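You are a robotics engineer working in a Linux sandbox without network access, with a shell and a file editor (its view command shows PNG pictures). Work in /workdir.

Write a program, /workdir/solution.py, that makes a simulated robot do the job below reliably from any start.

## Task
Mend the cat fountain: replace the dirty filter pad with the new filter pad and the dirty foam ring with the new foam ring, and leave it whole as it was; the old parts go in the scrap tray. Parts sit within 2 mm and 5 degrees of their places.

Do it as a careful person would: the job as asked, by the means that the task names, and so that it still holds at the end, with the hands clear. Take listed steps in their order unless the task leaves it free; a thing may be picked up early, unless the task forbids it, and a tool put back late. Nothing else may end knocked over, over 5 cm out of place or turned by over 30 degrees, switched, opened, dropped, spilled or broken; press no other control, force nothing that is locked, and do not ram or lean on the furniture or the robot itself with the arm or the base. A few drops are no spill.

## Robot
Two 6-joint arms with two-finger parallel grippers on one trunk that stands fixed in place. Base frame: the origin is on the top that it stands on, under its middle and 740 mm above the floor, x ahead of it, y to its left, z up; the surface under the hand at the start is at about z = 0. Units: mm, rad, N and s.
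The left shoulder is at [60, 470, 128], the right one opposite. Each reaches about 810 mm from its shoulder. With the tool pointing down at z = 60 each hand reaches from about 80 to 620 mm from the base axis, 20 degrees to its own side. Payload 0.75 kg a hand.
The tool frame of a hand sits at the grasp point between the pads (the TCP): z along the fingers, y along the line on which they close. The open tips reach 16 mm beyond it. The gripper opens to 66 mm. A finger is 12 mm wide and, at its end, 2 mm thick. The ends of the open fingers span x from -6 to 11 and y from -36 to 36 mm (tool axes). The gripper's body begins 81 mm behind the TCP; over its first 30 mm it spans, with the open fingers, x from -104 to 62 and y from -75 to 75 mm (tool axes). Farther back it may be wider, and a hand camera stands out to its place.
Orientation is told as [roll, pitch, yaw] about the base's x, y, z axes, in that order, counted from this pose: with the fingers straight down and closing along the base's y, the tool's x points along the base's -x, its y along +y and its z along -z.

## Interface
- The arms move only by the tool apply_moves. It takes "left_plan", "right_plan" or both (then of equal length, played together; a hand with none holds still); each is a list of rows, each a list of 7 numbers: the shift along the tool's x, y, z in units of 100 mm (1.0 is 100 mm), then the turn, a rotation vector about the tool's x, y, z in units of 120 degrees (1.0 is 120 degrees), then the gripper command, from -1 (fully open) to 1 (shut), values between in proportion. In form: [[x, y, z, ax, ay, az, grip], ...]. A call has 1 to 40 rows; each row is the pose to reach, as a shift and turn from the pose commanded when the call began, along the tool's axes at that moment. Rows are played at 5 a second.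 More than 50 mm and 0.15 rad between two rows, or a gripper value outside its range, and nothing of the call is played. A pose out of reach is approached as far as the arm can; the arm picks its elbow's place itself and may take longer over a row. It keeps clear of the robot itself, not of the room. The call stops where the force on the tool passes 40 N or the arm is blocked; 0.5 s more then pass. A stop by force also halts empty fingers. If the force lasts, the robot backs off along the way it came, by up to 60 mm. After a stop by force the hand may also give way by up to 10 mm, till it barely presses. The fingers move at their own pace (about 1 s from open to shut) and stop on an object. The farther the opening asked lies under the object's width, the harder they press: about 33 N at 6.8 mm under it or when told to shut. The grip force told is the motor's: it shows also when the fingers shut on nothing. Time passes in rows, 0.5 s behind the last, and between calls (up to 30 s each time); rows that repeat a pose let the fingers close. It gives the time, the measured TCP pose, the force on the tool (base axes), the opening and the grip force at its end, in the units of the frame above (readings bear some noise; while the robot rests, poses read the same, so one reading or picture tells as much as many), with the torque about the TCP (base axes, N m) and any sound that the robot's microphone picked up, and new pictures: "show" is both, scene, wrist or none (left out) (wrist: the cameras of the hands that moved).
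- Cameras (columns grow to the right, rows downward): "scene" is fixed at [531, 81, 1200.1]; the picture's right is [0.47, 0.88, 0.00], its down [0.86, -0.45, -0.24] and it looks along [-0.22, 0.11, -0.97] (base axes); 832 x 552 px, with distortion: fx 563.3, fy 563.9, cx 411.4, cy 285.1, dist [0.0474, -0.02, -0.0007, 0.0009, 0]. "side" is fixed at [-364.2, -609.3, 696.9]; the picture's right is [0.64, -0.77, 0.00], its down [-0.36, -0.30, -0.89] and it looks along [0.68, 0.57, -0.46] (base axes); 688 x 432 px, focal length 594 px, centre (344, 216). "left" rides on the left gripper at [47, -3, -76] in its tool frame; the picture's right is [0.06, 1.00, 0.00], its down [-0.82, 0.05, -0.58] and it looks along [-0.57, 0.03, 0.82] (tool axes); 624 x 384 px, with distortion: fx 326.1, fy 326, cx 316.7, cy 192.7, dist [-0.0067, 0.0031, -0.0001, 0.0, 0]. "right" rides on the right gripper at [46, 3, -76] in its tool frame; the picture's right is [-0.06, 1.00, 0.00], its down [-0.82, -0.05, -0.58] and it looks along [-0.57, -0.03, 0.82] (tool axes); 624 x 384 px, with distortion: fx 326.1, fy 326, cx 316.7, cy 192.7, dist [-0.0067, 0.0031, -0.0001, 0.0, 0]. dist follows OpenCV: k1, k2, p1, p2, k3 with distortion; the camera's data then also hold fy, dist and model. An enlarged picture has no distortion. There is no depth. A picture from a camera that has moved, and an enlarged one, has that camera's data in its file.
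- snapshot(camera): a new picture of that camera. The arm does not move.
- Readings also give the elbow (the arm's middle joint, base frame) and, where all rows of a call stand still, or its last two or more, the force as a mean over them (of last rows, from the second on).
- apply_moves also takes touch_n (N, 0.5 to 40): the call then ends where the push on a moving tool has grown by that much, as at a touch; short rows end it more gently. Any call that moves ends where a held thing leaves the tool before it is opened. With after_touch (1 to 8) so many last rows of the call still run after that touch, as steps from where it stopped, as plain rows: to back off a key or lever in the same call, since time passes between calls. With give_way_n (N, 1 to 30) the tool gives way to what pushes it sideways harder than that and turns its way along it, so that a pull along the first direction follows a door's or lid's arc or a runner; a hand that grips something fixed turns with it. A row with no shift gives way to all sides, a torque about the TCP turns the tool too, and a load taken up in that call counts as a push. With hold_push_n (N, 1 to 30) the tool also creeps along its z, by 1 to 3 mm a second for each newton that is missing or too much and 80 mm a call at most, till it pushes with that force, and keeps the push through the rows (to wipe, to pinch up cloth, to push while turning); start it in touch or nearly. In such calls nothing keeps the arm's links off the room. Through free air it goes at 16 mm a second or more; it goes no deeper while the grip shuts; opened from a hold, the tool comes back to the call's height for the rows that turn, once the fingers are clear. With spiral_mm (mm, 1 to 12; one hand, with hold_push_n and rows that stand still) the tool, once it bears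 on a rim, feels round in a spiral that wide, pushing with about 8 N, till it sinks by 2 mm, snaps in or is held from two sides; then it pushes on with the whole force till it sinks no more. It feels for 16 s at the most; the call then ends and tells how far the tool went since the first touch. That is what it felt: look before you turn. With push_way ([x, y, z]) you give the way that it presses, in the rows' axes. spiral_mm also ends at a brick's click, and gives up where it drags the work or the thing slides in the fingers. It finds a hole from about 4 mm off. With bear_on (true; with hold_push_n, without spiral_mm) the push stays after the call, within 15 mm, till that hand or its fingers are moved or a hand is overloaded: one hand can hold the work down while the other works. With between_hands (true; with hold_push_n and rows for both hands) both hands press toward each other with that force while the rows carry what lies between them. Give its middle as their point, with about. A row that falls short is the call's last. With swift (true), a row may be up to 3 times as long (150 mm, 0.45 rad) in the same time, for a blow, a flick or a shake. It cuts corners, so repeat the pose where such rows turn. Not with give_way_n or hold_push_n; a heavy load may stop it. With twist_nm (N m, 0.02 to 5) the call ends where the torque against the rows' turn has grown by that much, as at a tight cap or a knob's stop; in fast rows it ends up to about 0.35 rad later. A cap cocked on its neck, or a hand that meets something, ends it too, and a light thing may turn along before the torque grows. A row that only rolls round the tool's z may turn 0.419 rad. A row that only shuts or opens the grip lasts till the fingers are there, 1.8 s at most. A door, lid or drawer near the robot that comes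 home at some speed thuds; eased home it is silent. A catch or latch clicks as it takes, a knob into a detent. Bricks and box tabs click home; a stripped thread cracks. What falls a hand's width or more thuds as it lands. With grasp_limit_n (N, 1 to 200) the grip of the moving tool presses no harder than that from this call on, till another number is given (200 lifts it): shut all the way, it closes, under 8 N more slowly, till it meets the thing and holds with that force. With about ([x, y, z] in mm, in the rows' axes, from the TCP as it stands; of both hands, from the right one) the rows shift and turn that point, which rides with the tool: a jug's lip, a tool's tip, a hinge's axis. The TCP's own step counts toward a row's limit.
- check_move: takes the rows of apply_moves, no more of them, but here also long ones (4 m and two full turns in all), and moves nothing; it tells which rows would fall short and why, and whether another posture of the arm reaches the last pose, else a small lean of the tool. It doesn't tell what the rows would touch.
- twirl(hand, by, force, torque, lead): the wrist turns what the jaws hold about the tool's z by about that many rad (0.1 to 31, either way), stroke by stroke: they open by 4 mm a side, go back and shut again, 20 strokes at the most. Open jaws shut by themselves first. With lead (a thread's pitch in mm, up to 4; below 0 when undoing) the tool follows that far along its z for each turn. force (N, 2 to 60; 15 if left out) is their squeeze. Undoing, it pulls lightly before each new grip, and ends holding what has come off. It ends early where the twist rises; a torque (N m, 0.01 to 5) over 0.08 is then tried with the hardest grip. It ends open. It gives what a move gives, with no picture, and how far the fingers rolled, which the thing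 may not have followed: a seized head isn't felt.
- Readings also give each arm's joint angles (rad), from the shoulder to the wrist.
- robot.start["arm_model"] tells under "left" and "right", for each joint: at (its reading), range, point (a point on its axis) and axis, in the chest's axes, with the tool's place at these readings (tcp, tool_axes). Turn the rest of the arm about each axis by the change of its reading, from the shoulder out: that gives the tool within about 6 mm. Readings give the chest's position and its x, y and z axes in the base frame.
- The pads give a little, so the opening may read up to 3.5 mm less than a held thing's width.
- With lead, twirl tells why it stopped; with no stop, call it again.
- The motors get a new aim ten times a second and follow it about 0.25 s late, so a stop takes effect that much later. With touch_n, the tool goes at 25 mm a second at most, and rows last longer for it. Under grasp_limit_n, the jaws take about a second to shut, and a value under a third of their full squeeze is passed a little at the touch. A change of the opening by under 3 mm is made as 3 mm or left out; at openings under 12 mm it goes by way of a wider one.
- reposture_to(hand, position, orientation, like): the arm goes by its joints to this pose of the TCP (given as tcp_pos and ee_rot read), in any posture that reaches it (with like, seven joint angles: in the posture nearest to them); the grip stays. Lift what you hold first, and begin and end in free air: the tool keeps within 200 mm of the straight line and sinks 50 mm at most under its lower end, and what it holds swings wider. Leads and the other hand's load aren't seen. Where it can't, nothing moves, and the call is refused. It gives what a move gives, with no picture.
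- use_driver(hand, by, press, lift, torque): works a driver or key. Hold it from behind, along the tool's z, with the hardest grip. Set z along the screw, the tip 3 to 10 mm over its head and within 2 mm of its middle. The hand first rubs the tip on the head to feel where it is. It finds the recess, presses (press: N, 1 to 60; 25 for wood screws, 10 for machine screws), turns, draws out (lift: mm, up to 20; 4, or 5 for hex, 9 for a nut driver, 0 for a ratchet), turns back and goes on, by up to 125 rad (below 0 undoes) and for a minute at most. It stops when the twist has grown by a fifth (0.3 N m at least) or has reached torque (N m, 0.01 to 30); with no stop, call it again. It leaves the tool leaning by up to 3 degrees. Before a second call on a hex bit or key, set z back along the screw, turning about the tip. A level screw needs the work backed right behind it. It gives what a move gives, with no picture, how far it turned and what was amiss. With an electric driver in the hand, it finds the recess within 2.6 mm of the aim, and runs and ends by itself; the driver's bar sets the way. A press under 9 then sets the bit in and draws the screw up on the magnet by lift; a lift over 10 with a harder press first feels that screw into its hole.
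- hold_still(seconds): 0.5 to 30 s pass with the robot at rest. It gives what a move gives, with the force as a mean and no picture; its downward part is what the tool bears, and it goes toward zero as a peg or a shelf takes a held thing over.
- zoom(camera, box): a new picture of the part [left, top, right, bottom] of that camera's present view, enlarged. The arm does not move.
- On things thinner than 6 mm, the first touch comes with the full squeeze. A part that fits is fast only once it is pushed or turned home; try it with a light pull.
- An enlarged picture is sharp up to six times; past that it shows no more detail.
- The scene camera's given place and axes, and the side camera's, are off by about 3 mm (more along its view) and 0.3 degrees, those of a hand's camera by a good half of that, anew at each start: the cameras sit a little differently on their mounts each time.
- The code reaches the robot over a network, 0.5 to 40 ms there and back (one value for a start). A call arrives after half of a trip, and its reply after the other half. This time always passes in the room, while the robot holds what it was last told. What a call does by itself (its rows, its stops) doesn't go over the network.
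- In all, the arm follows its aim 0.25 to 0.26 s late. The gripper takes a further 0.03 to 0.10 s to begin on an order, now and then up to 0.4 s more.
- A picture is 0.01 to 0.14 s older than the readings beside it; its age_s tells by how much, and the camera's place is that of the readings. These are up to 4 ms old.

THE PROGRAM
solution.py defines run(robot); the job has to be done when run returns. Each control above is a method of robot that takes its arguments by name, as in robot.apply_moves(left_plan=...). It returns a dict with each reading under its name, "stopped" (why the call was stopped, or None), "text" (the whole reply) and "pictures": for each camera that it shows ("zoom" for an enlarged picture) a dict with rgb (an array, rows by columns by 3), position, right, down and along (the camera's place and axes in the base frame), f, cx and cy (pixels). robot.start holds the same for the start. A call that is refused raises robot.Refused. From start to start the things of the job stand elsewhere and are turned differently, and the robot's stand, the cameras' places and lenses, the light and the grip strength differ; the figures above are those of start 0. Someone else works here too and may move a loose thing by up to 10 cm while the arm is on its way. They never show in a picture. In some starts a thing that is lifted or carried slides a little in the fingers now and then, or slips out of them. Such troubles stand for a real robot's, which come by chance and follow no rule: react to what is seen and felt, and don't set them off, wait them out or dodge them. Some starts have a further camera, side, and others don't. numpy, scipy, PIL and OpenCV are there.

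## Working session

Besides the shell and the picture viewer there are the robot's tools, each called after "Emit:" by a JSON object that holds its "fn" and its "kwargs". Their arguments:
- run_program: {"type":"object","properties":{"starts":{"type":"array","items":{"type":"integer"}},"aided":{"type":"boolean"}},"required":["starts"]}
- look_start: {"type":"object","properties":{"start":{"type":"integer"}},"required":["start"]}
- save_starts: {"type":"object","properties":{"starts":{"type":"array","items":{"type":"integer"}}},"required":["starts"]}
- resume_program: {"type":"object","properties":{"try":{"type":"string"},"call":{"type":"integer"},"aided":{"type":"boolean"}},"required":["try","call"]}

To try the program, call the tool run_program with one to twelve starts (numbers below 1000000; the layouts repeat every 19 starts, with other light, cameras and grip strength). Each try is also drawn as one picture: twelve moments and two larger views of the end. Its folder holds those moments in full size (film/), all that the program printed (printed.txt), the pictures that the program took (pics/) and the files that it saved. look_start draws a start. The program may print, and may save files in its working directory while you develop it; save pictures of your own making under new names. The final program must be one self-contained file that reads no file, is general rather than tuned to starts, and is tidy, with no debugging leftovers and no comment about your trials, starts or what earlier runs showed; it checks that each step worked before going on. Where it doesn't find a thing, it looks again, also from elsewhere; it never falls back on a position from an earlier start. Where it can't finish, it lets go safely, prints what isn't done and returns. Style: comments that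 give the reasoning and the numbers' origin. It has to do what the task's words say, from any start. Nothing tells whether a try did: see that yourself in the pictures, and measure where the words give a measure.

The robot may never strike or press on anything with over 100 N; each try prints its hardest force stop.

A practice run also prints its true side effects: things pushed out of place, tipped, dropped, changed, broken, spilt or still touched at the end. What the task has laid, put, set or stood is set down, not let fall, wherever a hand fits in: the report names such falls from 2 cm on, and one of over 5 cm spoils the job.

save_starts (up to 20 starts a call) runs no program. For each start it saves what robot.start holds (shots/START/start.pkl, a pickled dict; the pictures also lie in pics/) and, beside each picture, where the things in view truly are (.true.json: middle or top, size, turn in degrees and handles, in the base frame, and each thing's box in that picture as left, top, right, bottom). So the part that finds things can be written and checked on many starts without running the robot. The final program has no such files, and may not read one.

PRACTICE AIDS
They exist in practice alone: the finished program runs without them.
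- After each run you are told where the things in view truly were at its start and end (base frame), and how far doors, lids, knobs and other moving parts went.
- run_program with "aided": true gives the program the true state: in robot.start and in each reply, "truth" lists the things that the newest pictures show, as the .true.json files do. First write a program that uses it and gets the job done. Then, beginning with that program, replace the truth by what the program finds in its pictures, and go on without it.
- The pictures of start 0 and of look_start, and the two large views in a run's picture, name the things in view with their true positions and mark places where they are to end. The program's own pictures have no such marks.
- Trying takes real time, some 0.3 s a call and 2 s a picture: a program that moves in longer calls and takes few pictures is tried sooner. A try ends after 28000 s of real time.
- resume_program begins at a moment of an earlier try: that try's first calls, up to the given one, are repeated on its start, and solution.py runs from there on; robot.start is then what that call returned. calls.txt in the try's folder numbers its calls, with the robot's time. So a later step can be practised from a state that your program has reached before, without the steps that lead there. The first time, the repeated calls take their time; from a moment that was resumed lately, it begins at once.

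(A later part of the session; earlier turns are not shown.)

View /workdir/runs/015_start1/film.png

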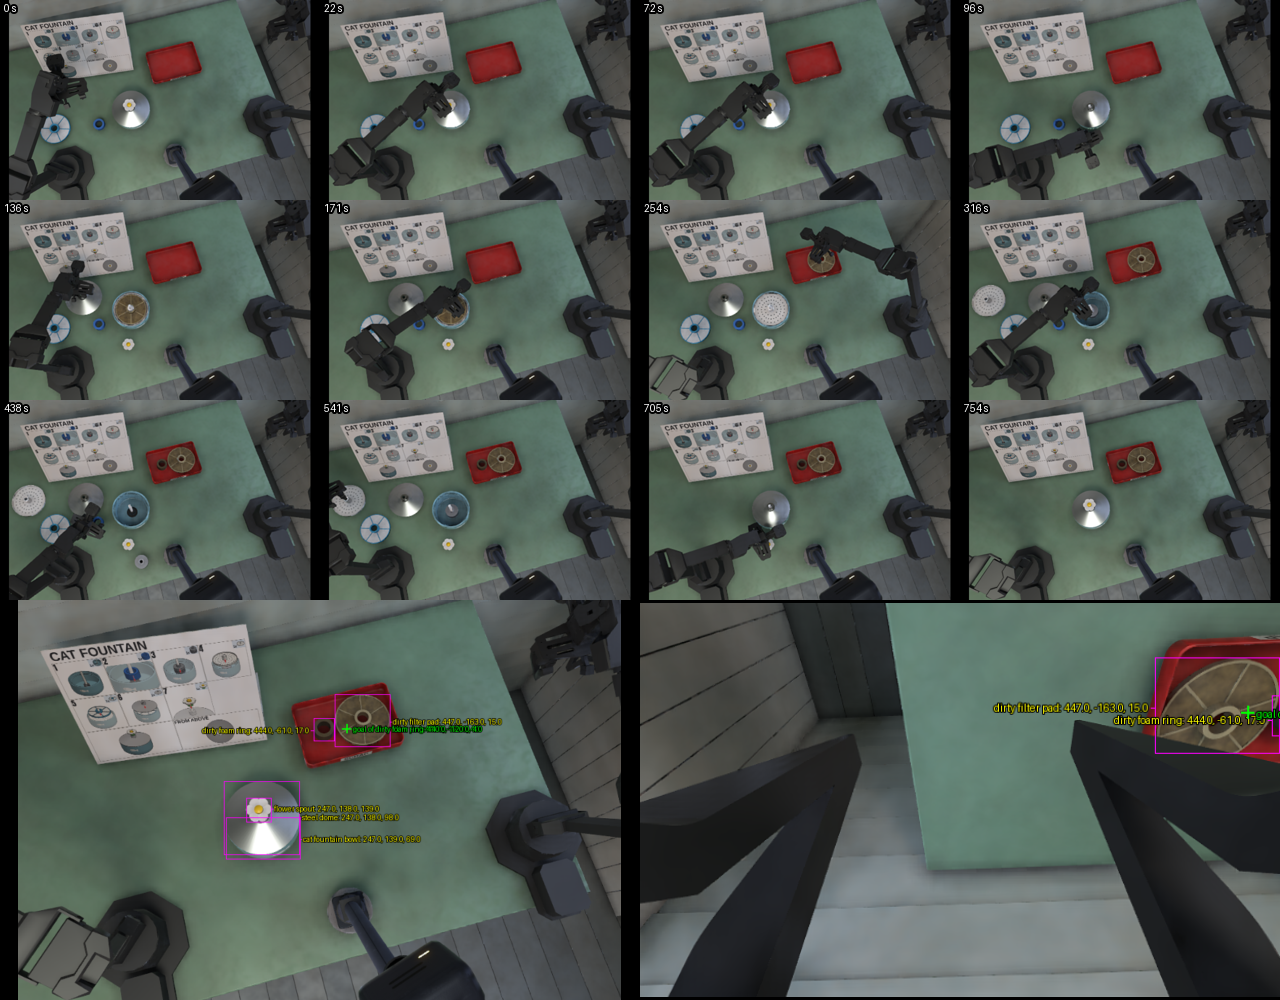

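```bash
cd /workdir && ls && wc -l src/*.py dev/*.py && cat src/10_geometry.py && cat src/00*.py 2>/dev/null
```

```text
build.sh
dev
pics
runs
shots
solution.py
src
start0
   153 src/10_geometry.py
   299 src/30_vision.py
   116 src/35_parts.py
   320 src/40_arm.py
   105 src/50_table.py
   171 src/55_world.py
   374 src/60_job.py
    39 dev/bundle.py
    38 dev/core.py
    26 dev/e1.py
    28 dev/e2.py
    30 dev/e3.py
    30 dev/e4.py
    24 dev/e5.py
    29 dev/exp1.py
    11 dev/hand.py
   103 dev/hooks.py
    25 dev/kin.py
    71 dev/lib.py
     8 dev/mont.py
    45 dev/mov.py
    27 dev/shapes0.py
    29 dev/vis.py
  2101 total
import itertools
import math

import cv2
import numpy as np
from scipy.spatial.transform import Rotation

DEG = math.pi / 180
UP = np.array([0.0, 0.0, 1.0])
TOOL_DOWN = np.diag([-1.0, 1.0, -1.0])      # the tool's axes at roll = pitch = yaw = 0


class Setback(Exception):
    """A step did not work out; it is worth looking again and trying anew."""


class DeadEnd(Exception):
    """The job cannot go on."""


# ---------------------------------------------------------------- geometry

def turn(vector):
    return cv2.Rodrigues(np.asarray(vector, float))[0]


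def turn_vector(matrix):
    return Rotation.from_matrix(matrix).as_rotvec()


def turn_about(axis, angle):
    """The turn about x, y or z (0, 1, 2); an array of angles gives an array of turns."""
    matrix = np.zeros(np.shape(angle) + (3, 3))
    a, b = (axis + 1) % 3, (axis + 2) % 3
    matrix[..., axis, axis] = 1
    matrix[..., a, a] = matrix[..., b, b] = np.cos(angle)
    matrix[..., b, a] = np.sin(angle)
    matrix[..., a, b] = -np.sin(angle)
    return matrix


def turn_x(angle):
    return turn_about(0, angle)


def turn_y(angle):
    return turn_about(1, angle)


def turn_z(angle):
    return turn_about(2, angle)


def turn_between(a, b):
    """The smallest turn that takes the unit vector a to b."""
    axis = np.cross(a, b)
    size = norm(axis)
    if size < 1e-9:
        return np.eye(3) if a @ b > 0 else turn_x(math.pi)
    return turn(axis / size * math.atan2(size, a @ b))


def norm(vector):
    return float(np.linalg.norm(vector))


def wrap(angle, period=2 * math.pi):
    return (angle + period / 2) % period - period / 2


def heading(angle):
    return np.array([math.cos(angle), math.sin(angle), 0.0])


def circle(radius, z, count):
    """Points and tangents of a circle round the z axis."""
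    angles = (np.arange(count) + 0.5) * 2 * math.pi / count
    cos, sin = np.cos(angles), np.sin(angles)
    return (np.column_stack([radius * cos, radius * sin, np.full(count, float(z))]),
            np.column_stack([-sin, cos, np.zeros(count)]))


def segment(a, b, count):
    """Points and tangents of the straight edge from a to b."""
    a, b = np.array(a, float), np.array(b, float)
    return a + np.outer((np.arange(count) + 0.5) / count, b - a), np.tile((b - a) / norm(b - a), (count, 1))


def joined(edges):
    return tuple(np.concatenate(column) for column in zip(*edges))


def repeated(edge, times):
    """An edge and its copies, evenly spread round the z axis."""
    turns = turn_z(np.arange(times) * 2 * math.pi / times)
    return joined([(edge[0] @ R.T, edge[1] @ R.T) for R in turns])


class Pose:
    """A place p and axes R (columns). A part's frame sits in the middle of its foot, with z up its axis."""

    def __init__(self, p=(0, 0, 0), R=None):
        self.p = np.array(p, float)
        self.R = np.eye(3) if R is None else np.array(R, float)

    def __mul__(self, other):
        return Pose(self.p + self.R @ other.p, self.R @ other.R)

    def inverse(self):
        return Pose(-self.R.T @ self.p, self.R.T)

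    def carry(self, points):
        return np.asarray(points) @ self.R.T + self.p

    def moved(self, shift):
        return Pose(self.p + shift, self.R)

    def raised(self, height):
        return Pose(self.p + height * UP, self.R)

    def spun(self, angle):
        return Pose(self.p, self.R @ turn_z(angle))

    def at(self, height):
        """The point of the z axis at this height."""
        return self.p + height * self.R[:, 2]

    @property
    def tilt(self):
        return math.acos(np.clip(self.R[2, 2], -1, 1))

    @property
    def yaw(self):
        level = turn_between(self.R[:, 2], UP) @ self.R
        return math.atan2(level[1, 0], level[0, 0])


def standing(xy, z=0.0, yaw=0.0):
    return Pose([xy[0], xy[1], z], turn_z(yaw))


def between(a, b, t):
    return Pose(a.p + t * (b.p - a.p), turn(t * turn_vector(b.R @ a.R.T)) @ a.R)


def way_length(a, b):
    """From one pose to another; a radian of turn counts as 250 mm."""
    return max(norm(b.p - a.p), 250 * norm(turn_vector(b.R @ a.R.T)))


def apart(a, b):
    """The distance of two points seen from above."""
    return math.hypot(a[0] - b[0], a[1] - b[1])
```

```bash
cd /workdir && cat src/30_vision.py src/35_parts.py
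```

```text
# ---------------------------------------------------------------- pictures

EDGE_FLOOR = 1.2        # the least step in tone per pixel that counts as an edge; grain stays below it


class View:
    """A picture with its camera. The camera's frame: x to the right, y down, z along the view."""

    def __init__(self, picture):
        self.rgb = np.ascontiguousarray(picture["rgb"], dtype=np.uint8)
        self.height, self.width = self.rgb.shape[:2]
        axes = np.column_stack([picture["right"], picture["down"], picture["along"]])
        self.camera = Pose(picture["position"], Rotation.from_matrix(axes).as_matrix())
        self.focal = np.array([picture["f"], picture.get("fy") or picture["f"]], float)
        self.centre = np.array([picture["cx"], picture["cy"]], float) - 0.5     # arrays count from pixel middles
        dist = picture.get("dist")
        self.dist = np.zeros(5) if dist is None else np.array(dist, float)
        self.hidden = np.zeros((self.height, self.width), np.uint8)     # where the fingers are
        self.joints = None                                              # a hand's picture: the arm's angles
        # The square root evens out the contrast between dim and bright pictures and patches.
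        tone = np.sqrt(self.rgb.astype(np.float32) + 8)
        self.tone = cv2.GaussianBlur(tone * (100 / tone.mean()), (0, 0), 0.8)
        self._edge_maps = None

    def project(self, points):
        local = (np.asarray(points, float) - self.camera.p) @ self.camera.R
        depth = np.maximum(local[..., 2], 1.0)
        x, y = np.clip(local[..., 0] / depth, -1.5, 1.5), np.clip(local[..., 1] / depth, -1.5, 1.5)
        k1, k2, p1, p2, k3 = self.dist
        rr = x * x + y * y
        gain = 1 + rr * (k1 + rr * (k2 + rr * k3))
        bent = np.stack([x * gain + 2 * p1 * x * y + p2 * (rr + 2 * x * x),
                         y * gain + p1 * (rr + 2 * y * y) + 2 * p2 * x * y], -1)
        return self.centre + self.focal * bent

    def ray(self, pixel):
        """The unit vector through this pixel."""
        bent = ((np.asarray(pixel, float) - self.centre) / self.focal).reshape(1, 1, 2)
        way = self.camera.R @ np.append(cv2.undistortPoints(bent, np.eye(3), self.dist), 1)
        return way / norm(way)

    def on_level(self, pixel, z):
        """Where the ray through this pixel meets the level z."""
        ray = self.ray(pixel)
        return self.camera.p + ray * (z - self.camera.p[2]) / min(ray[2], -0.05)

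    def scale(self, point):
        """Pixels per mm at this point."""
        return self.focal[0] / max(norm(point - self.camera.p), 1.0)

    def shows(self, pixels, margin=2):
        u, v = pixels[..., 0], pixels[..., 1]
        inside = (u > margin) & (u < self.width - 1 - margin) & (v > margin) & (v < self.height - 1 - margin)
        column = np.clip(u, 0, self.width - 1).astype(int)
        row = np.clip(v, 0, self.height - 1).astype(int)
        return inside & (self.hidden[row, column] == 0)

    @staticmethod
    def sample(image, pixels):
        grid = np.asarray(pixels, np.float32).reshape(-1, pixels.shape[-2], 2)
        values = cv2.remap(image, grid, None, cv2.INTER_LINEAR, borderMode=cv2.BORDER_REPLICATE)
        return values.reshape(pixels.shape[:-1] + image.shape[2:])

    def edge_maps(self):
        """For 8 directions: near 1 beside an edge that runs across it, near 0 on a plain surface."""
        if self._edge_maps is None:
            dx = cv2.Sobel(self.tone, cv2.CV_32F, 1, 0, scale=1 / 8)
            dy = cv2.Sobel(self.tone, cv2.CV_32F, 0, 1, scale=1 / 8)
            xx, xy, yy = (dx * dx).sum(2), (dx * dy).sum(2), (dy * dy).sum(2)
            power = xx + yy
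            knee = max(6 * float(np.median(power)), 2.0)        # most of a picture is plain: the median is grain
            maps = []
            for angle in np.arange(8) * math.pi / 4:
                aligned = ((xx - yy) * math.cos(angle) + 2 * xy * math.sin(angle)) / (power + 1e-6)
                strength = np.maximum(aligned, 0) ** 2 * power / (power + knee)
                strength[self.hidden > 0] = 0
                maps.append(cv2.GaussianBlur(strength.astype(np.float32), (0, 0), 1.2))
            self._edge_maps = np.stack(maps)
        return self._edge_maps


class Shape:
    """A turned body. outline: its section as (radius, height) corners. circles: the edges that show well, as
    (radius, height), or as (radius, height, rounding) for the outer (+) or inner (-) contour of a rounded lip.
    walls: (radius, from, to) of cylinders whose flanks show. marks: further edges as (points, tangents), which
    come round again after a turn by period."""

    def __init__(self, outline=(), circles=(), walls=(), marks=None, period=None):
        self.outline = list(outline)
        self.faces = list(zip(self.outline, self.outline[1:] + self.outline[:1]))
        self.circles, self.walls, self.marks, self.period = list(circles), list(walls), marks, period
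        self.radius = max((r for r, _ in outline), default=0)
        self.height = max((z for _, z in outline), default=0)
        self.skin = np.concatenate([np.zeros((0, 3))] + [         # points all over it, 4 mm apart
            circle(r, z, math.ceil(r * math.pi / 2) + 1)[0] for a, b in self.faces
            for r, z in np.linspace(a, b, math.ceil(math.dist(a, b) / 4), endpoint=False)])

    def edges(self, eye):
        """Points and tangents of the edges as seen from eye (all in the shape's frame)."""
        edges = [] if self.marks is None else [self.marks]
        for radius, z, *rounding in self.circles:
            points, tangents = circle(radius, z, int(np.clip(3 * radius, 24, 150)))
            if rounding:
                across = np.cross(tangents, eye - points)
                points += rounding[0] * across / np.linalg.norm(across, axis=1, keepdims=True)
            edges.append((points, tangents))
        aside = math.hypot(eye[0], eye[1])
        for radius, low, high in self.walls:
            if aside > 1.5 * radius:
                for side in (1, -1):
                    flank = (radius + 0.02) * heading(math.atan2(eye[1], eye[0]) + side * math.acos(radius / aside))
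                    edges.append(segment(flank + low * UP, flank + high * UP, int((high - low) / 2)))
        return joined(edges)

    def hides(self, points, eye):
        """Which points have this body between them and the eye (all in the shape's frame)."""
        way = eye - points
        way = way / np.linalg.norm(way, axis=1, keepdims=True)
        hidden = np.zeros(len(points), bool)
        pp, pw, ww = [(a[:, :2] * b[:, :2]).sum(1) for a, b in ((points, points), (points, way), (way, way))]
        with np.errstate(all="ignore"):
            for (r0, z0), (r1, z1) in self.faces:       # t > 0.8 mm: an edge is not hidden by its own faces
                if z0 == z1:
                    t = (z0 - points[:, 2]) / way[:, 2]
                    radius = np.sqrt(pp + 2 * t * pw + t * t * ww)
                    hidden |= (t > 0.8) & (radius > min(r0, r1)) & (radius < max(r0, r1))
                elif r0 or r1:
                    slope = (r1 - r0) / (z1 - z0)
                    radius, growth = r0 + slope * (points[:, 2] - z0), slope * way[:, 2]
                    a, b, c = ww - growth ** 2, pw - radius * growth, pp - radius ** 2
                    root = np.sqrt(b * b - a * c)
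                    for t in ((-b - root) / a, (-b + root) / a):
                        z = points[:, 2] + t * way[:, 2]
                        hidden |= (t > 0.8) & (z > min(z0, z1)) & (z < max(z0, z1))
        return hidden


class Squeezed(Shape):
    """A soft body, pressed along its y axis to this part of its width."""

    def __init__(self, shape, part):
        super().__init__(shape.outline, shape.circles, shape.walls)
        self.scale = np.array([1, part, 1])

    def edges(self, eye):
        points, tangents = super().edges(eye / self.scale)
        return points * self.scale, tangents * self.scale

    def hides(self, points, eye):
        return super().hides(points / self.scale, eye / self.scale)


class Sighting:
    """A fitted pose. count: how many edge points were found; share: their part of those in view. weight: the
    inverse covariance of (shift, turn) about the pose, in base axes."""

    def __init__(self, pose, share=0.0, count=0, weight=None):
        self.pose, self.share, self.count, self.weight = pose, share, count, weight

    @property
    def merit(self):
        return self.share ** 2 * self.count


class Model:
    """What is looked for: a rigid group of (shape, pose in the group), and the (shape, pose) that may hide it."""

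    def __init__(self, bodies, others=()):
        self.bodies, self.others = list(bodies), list(others)
        self.period = max(shape.period or 0 for shape, _ in self.bodies)
        self.middle = float(np.mean([place.p[2] + shape.height / 2 for shape, place in self.bodies]))

    def visible_edges(self, view, pose):
        edges = []
        for shape, place in self.bodies:
            points, tangents = shape.edges((pose * place).inverse().carry(view.camera.p))
            edges.append((place.carry(points), tangents @ place.R.T))
        points, tangents = joined(edges)
        keep = view.shows(view.project(pose.carry(points)))
        for shape, place in [(shape, pose * place) for shape, place in self.bodies] + self.others:
            back = place.inverse()
            keep[keep] = ~shape.hides(back.carry(pose.carry(points[keep])), back.carry(view.camera.p))
        return points[keep], tangents[keep]


def pixels_and_normals(view, pose, points, tangents):
    pixels = view.project(pose.carry(points))
    along = view.project(pose.carry(points + 0.1 * tangents)) - pixels
    along /= np.linalg.norm(along, axis=-1, keepdims=True) + 1e-9
    return pixels, np.stack([along[..., 1], -along[..., 0]], -1)


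def edge_score(view, pixels, normals):
    """How well the picture's edges lie along each set of pixels (the last but one axis), 0 to 1."""
    kind = np.round(np.arctan2(normals[..., 1], normals[..., 0]) / (math.pi / 8)).astype(int) % 8
    column = np.clip(np.round(pixels[..., 0]), 0, view.width - 1).astype(int)
    row = np.clip(np.round(pixels[..., 1]), 0, view.height - 1).astype(int)
    return view.edge_maps()[kind, row, column].mean(-1)


def edge_candidates(view, pixels, normals, reach):
    """Along each normal: the offsets of the picture's edges and their strengths (0 where there is none)."""
    steps = np.arange(-reach - 1, reach + 1.01, 0.5)
    line = pixels[:, None] + steps[None, :, None] * normals[:, None]
    profile = view.sample(view.tone, line)
    slope = np.linalg.norm(profile[:, 2:] - profile[:, :-2], axis=2)
    before, middle, after = slope[:, :-2], slope[:, 1:-1], slope[:, 2:]
    offsets = steps[2:-2] + 0.25 * np.clip((before - after) / (before - 2 * middle + after - 1e-6), -1, 1)
    peak = (middle > before) & (middle >= after) & (middle > EDGE_FLOOR) & view.shows(line[:, 2:-2], 1)
    return offsets, np.where(peak, middle, 0)


def spread(across, height, tilt, yaw=10):
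    """How far off a guess may be: standard deviations in mm and degrees."""
    return np.array([across, across, height, tilt * DEG, tilt * DEG, yaw * DEG])


def fit(view, model, guess, doubt, blur=4.0):
    """Pulls the model's edges onto the picture's, from a guess that is up to blur pixels off."""
    pose, prior = guess, np.diag(1 / doubt ** 2)
    widths = [blur]
    while widths[-1] > 0.8:
        widths.append(max(widths[-1] * 0.6, 0.8))
    for width in widths + [0.8]:
        points, tangents = model.visible_edges(view, pose)
        if len(points) < 20:
            return Sighting(guess)
        start, normals = pixels_and_normals(view, pose, points, tangents)
        offsets, strengths = edge_candidates(view, start, normals, math.ceil(2.5 * width) + 1)
        rows = np.arange(len(points))
        for _ in range(4):
            world = pose.carry(points)
            pixels = view.project(world)
            gaps = offsets - ((pixels - start) * normals).sum(1)[:, None]
            best = (np.sqrt(strengths) * np.exp(-0.5 * (gaps / width) ** 2)).argmax(1)
            gap, strength = gaps[rows, best], strengths[rows, best]
            # The errors of neighbouring points go together, so each counts as if it were 2 pixels wide.
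            trust = strength / (strength + 2 * EDGE_FLOOR) / (1 + (gap / width) ** 2) ** 2 / 2 ** 2
            slide = np.column_stack([((view.project(world + 0.01 * axis) - pixels) * normals).sum(1) / 0.01
                                     for axis in np.eye(3)])
            jacobian = np.hstack([slide, np.cross(world - pose.p, slide)])
            weight = (jacobian.T * trust) @ jacobian
            away = np.r_[pose.p - guess.p, turn_vector(pose.R @ guess.R.T)]
            step = np.linalg.solve(weight + prior, (jacobian.T * trust) @ gap - prior @ away)
            pose = Pose(pose.p + step[:3], turn(step[3:]) @ pose.R)
    found = (strength > 0) & (np.abs(gap) < 0.9)
    return Sighting(pose, float(found.mean()), int(found.sum()), weight)


def best_spin(view, model, pose):
    """The turn about the model's own axis at which its marks lie best on the picture's edges."""
    points, tangents = model.visible_edges(view, pose)
    if not model.period or len(points) < 20:
        return pose
    poses = [pose.spun(angle) for angle in np.linspace(-0.5, 0.5, 31) * model.period]
    return max(poses, key=lambda spun: edge_score(view, *pixels_and_normals(view, spun, points, tangents)))


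def slid(view, model, pose, reach, keep):
    """Slides the model's image by up to reach mm. Gives the best few (score, ray to its middle)."""
    points, tangents = model.visible_edges(view, pose)
    if len(points) < 20:
        return []
    thin = max(1, len(points) // 150)
    pixels, normals = pixels_and_normals(view, pose, points[::thin], tangents[::thin])
    middle = pose.at(model.middle)
    span = reach * view.scale(middle)
    line = np.linspace(-span, span, 2 * int(np.clip(span / 1.5, 1, 40)) + 1)
    shifts = np.stack(np.meshgrid(line, line), -1)
    scores = edge_score(view, pixels + shifts[:, :, None], normals).astype(np.float32)
    scores *= min(1, len(points) / 60)                  # a few points fit anywhere
    peaks = scores >= cv2.dilate(scores, np.ones((5, 5), np.uint8))
    best = sorted(zip(scores[peaks].tolist(), shifts[peaks].tolist()), reverse=True)[:keep]
    return [(score, view.ray(view.project(middle) + shift)) for score, shift in best]


def search(view, model, guess, doubt, reach, depths=(0,), spins=1, tries=3):
    """Looks within reach mm of the guess, at these depths along the view and so many turns about its axis."""
    toward = guess.at(model.middle) - view.camera.p
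    distance, toward = norm(toward), toward / norm(toward)
    found = []
    for depth, spin in itertools.product(depths, np.arange(spins if model.period else 1) / spins):
        pose = guess.moved(depth * toward).spun(wrap(spin, 1) * model.period)
        for score, ray in slid(view, model, pose, reach, tries):
            found.append((score, pose, ray, distance + depth))
    best = Sighting(guess)
    for _, pose, ray, distance in sorted(found, key=lambda item: -item[0])[:tries]:
        starts = [pose.moved((ray - toward) * distance)]
        if doubt[3] > 3 * DEG:                          # the image may as well be off because the camera is askew
            swing = turn_between(toward, ray)
            starts.append(Pose(view.camera.p + swing @ (pose.p - view.camera.p), swing @ pose.R))
        for start in starts:
            best = max(best, fit(view, model, start, doubt), key=lambda seen: seen.merit)
    if best.count and model.period:
        again = fit(view, model, best_spin(view, model, best.pose), doubt, blur=2.5)
        best = max(best, again, key=lambda seen: seen.merit)
    return best


# ---------------------------------------------------------------- the things of the job
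# All sizes are in mm and were measured by fitting these shapes to pictures from many sides.

TUBE_TOP = 138.0        # everything is threaded on the pump's riser tube, whose top is chamfered

BOWL = Shape([(0, 0), (84.7, 0), (84.7, 79), (83.7, 79.7), (80.7, 79.7), (79.7, 79), (79.5, 64), (74, 64), (70, 6),
              (15, 6), (15, 41.7), (6, 41.7), (6, 134), (4.3, TUBE_TOP), (0, TUBE_TOP)],
             [(83.7, 78.7, 1.3), (80.7, 78.7, -1.3), (73.9, 64), (6, 41.7), (4.3, TUBE_TOP)], [(6, 41.7, 134)])
RING = Shape([(16.3, 0), (25.5, 0), (25.5, 26), (16.3, 26)],
             [(25.5, 0), (25.5, 26), (16.3, 26), (16.3, 0)], [(25.5, 0, 26)])
CAGE = Shape([(27, 0), (29.8, 0), (29.8, 37.2), (12, 37.2), (12, 50.6), (7, 50.6), (7, 35), (27, 35)],
             [(29.8, 0), (29.8, 37.2), (12, 37.2), (12, 50.6), (7, 50.6)], [(29.8, 0, 37.2), (12, 37.2, 50.6)])
DOME = Shape([(78, 0), (78, 6), (85, 6), (85, 8), (20, 30.5), (14, 30.5), (14, 48), (7, 48), (7, 28)],
             [(85, 8), (20, 30.5), (14, 48), (7, 48)], [(14, 30.5, 48)])


def holder_shape():
    """White on white shows badly, so the three rings of holes in its floor do much of the work."""
    rim, along = circle(2, 3, 6)
    holes = [repeated((rim + [radius, 0, 0], along), count) for radius, count in ((28, 12), (44.3, 24), (60.7, 24))]
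    return Shape([(7, 0), (77.4, 0), (77.4, 9.2), (74.3, 9.2), (74.3, 3), (13.5, 3), (13.5, 32.3), (12, 34), (7, 34)],
                 [(77.4, 0), (77.4, 9.2), (74.3, 9.2), (13.5, 32.3), (7, 34)], [(13.5, 3, 32.3)],
                 joined(holes), 30 * DEG)


def pad_shape(spoke, rim):
    """Half a spoke's width and the rim's inner radius as they show: against white, their flanks add to them."""
    sides = joined([segment((24, y, 7.5), (63, y, 7.5), 10) for y in (spoke, -spoke)])
    return Shape([(14.3, 0), (69, 0), (69, 7.5), (rim, 7.5), (rim, 7), (20.9, 7), (20.9, 20.5), (14.3, 20.5)],
                 [(69, 0), (69, 7.5), (rim, 7.5), (20.9, 7), (20.9, 20.5), (14.3, 20.5)], (),
                 repeated(sides, 6), 60 * DEG)


def flower_shape():
    """Six petals of radius 13, 14 from the axis; the notches between them lie on the y axis."""
    points, tangents = circle(13, 27, 36)
    free = points[:, 0] > 13 * math.cos(60 * DEG)
    return Shape([(0, 0), (11.5, 0), (11.5, 18), (23, 21), (23, 27), (9, 27), (9, 29.7), (0, 33)],
                 [(9, 29.7), (9, 27), (11.5, 0)], [(11.5, 0, 18)],
                 repeated((points[free] + [14, 0, 0], tangents[free]), 6), 60 * DEG)


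def tray_shape():
    """The straight stretches of its rim, 250 by 170 and 30 high, with x along it; its corners are rounded."""
    shape = Shape(marks=repeated(joined([segment((-100, 85, 30), (100, 85, 30), 50),
                                         segment((125, -60, 30), (125, 60, 30), 30)]), 2))
    shape.period = math.pi
    x, y = np.mgrid[-125:126:2.5, -85:86:2.5].reshape(2, -1)
    shape.skin = np.column_stack([x, y, np.where((np.abs(x) > 121) | (np.abs(y) > 81), 30, 0)])
    shape.radius, shape.height = 125, 30
    return shape


TRAY_HALF, TRAY_FLOOR = np.array([125.0, 85.0]), 4.0

_labels = itertools.count()


class Thing:
    """pose: where it was last seen. label: names that stay in one place, for the arms' calibration."""

    def __init__(self, name, shape):
        self.name, self.shape = name, shape
        self.pose, self.label = None, None
        self.touched()

    def touched(self):
        self.label = next(_labels)

    def looks_right(self, view, pose):
        return True


class Part(Thing):
    """seat: the height of its foot in the fountain. pinch, width: the height at which it is gripped and its width
    there. gates: heights of its foot at which it enters a close fit on the way down. patch: (radius, height) of a
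    surface that tells by its colour whether it is a dirty one. lean: of the hand that grips it. shut: the opening
    that the fingers are sent to. notched: it is gripped across its y axis."""

    def __init__(self, name, shape, seat, pinch, width, gates, patch=None, dirty=False, lean=0.0, shut=0,
                 notched=False):
        super().__init__(name, shape)
        self.seat, self.pinch, self.width, self.gates = seat, pinch, width, gates
        self.patch, self.dirty, self.lean, self.shut, self.notched = patch, dirty, lean, shut, notched
        self.home_yaw = None        # its turn in the fountain at the start

    def grasp(self, yaw):
        """The pose of a hand that grips the part where it stands."""
        axes = turn_between(UP, self.pose.R[:, 2]) @ hand_axes(yaw, self.lean)
        return Pose(self.pose.at(self.pinch) - axes @ PINCH, axes)

    def looks_right(self, view, pose):
        """Old and new parts differ in colour alone: (R - B) / (R + B) is about 0.2 on the old ones' brown and -0.4 on
        the new ones' blue."""
        if self.patch is None:
            return True
        pixels = view.project(pose.carry(circle(*self.patch, 40)[0]))
        pixels = pixels[view.shows(pixels)]
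        if len(pixels) < 5:
            return True
        red, _, blue = view.sample(view.rgb, pixels).astype(float).T
        return (np.median((red - blue) / (red + blue + 1)) > -0.1) == self.dirty


def ring_part(name, dirty):
    # The tube stands 95 mm above the ring and would hit the body of an upright hand, 81 mm behind the TCP. Leaning by
    # 26 degrees lets it pass on the far side while the camera clears the bowl's rim, down to 5 mm below this pinch.
    # New foam gives way at under 1 N, and has to stay round enough for the pump's neck: it is pressed in by 2 mm only.
    return Part(name, RING, 17, 23, 51, (TUBE_TOP, 42), (21, 26), dirty, lean=26 * DEG, shut=0 if dirty else 48)


def pad_part(name, dirty):
    shape = pad_shape(1.25, 66) if dirty else pad_shape(1.7, 65.4)
    return Part(name, shape, 67.5, 17.5, 42, (TUBE_TOP, 98), (17.6, 20.5), dirty)
```

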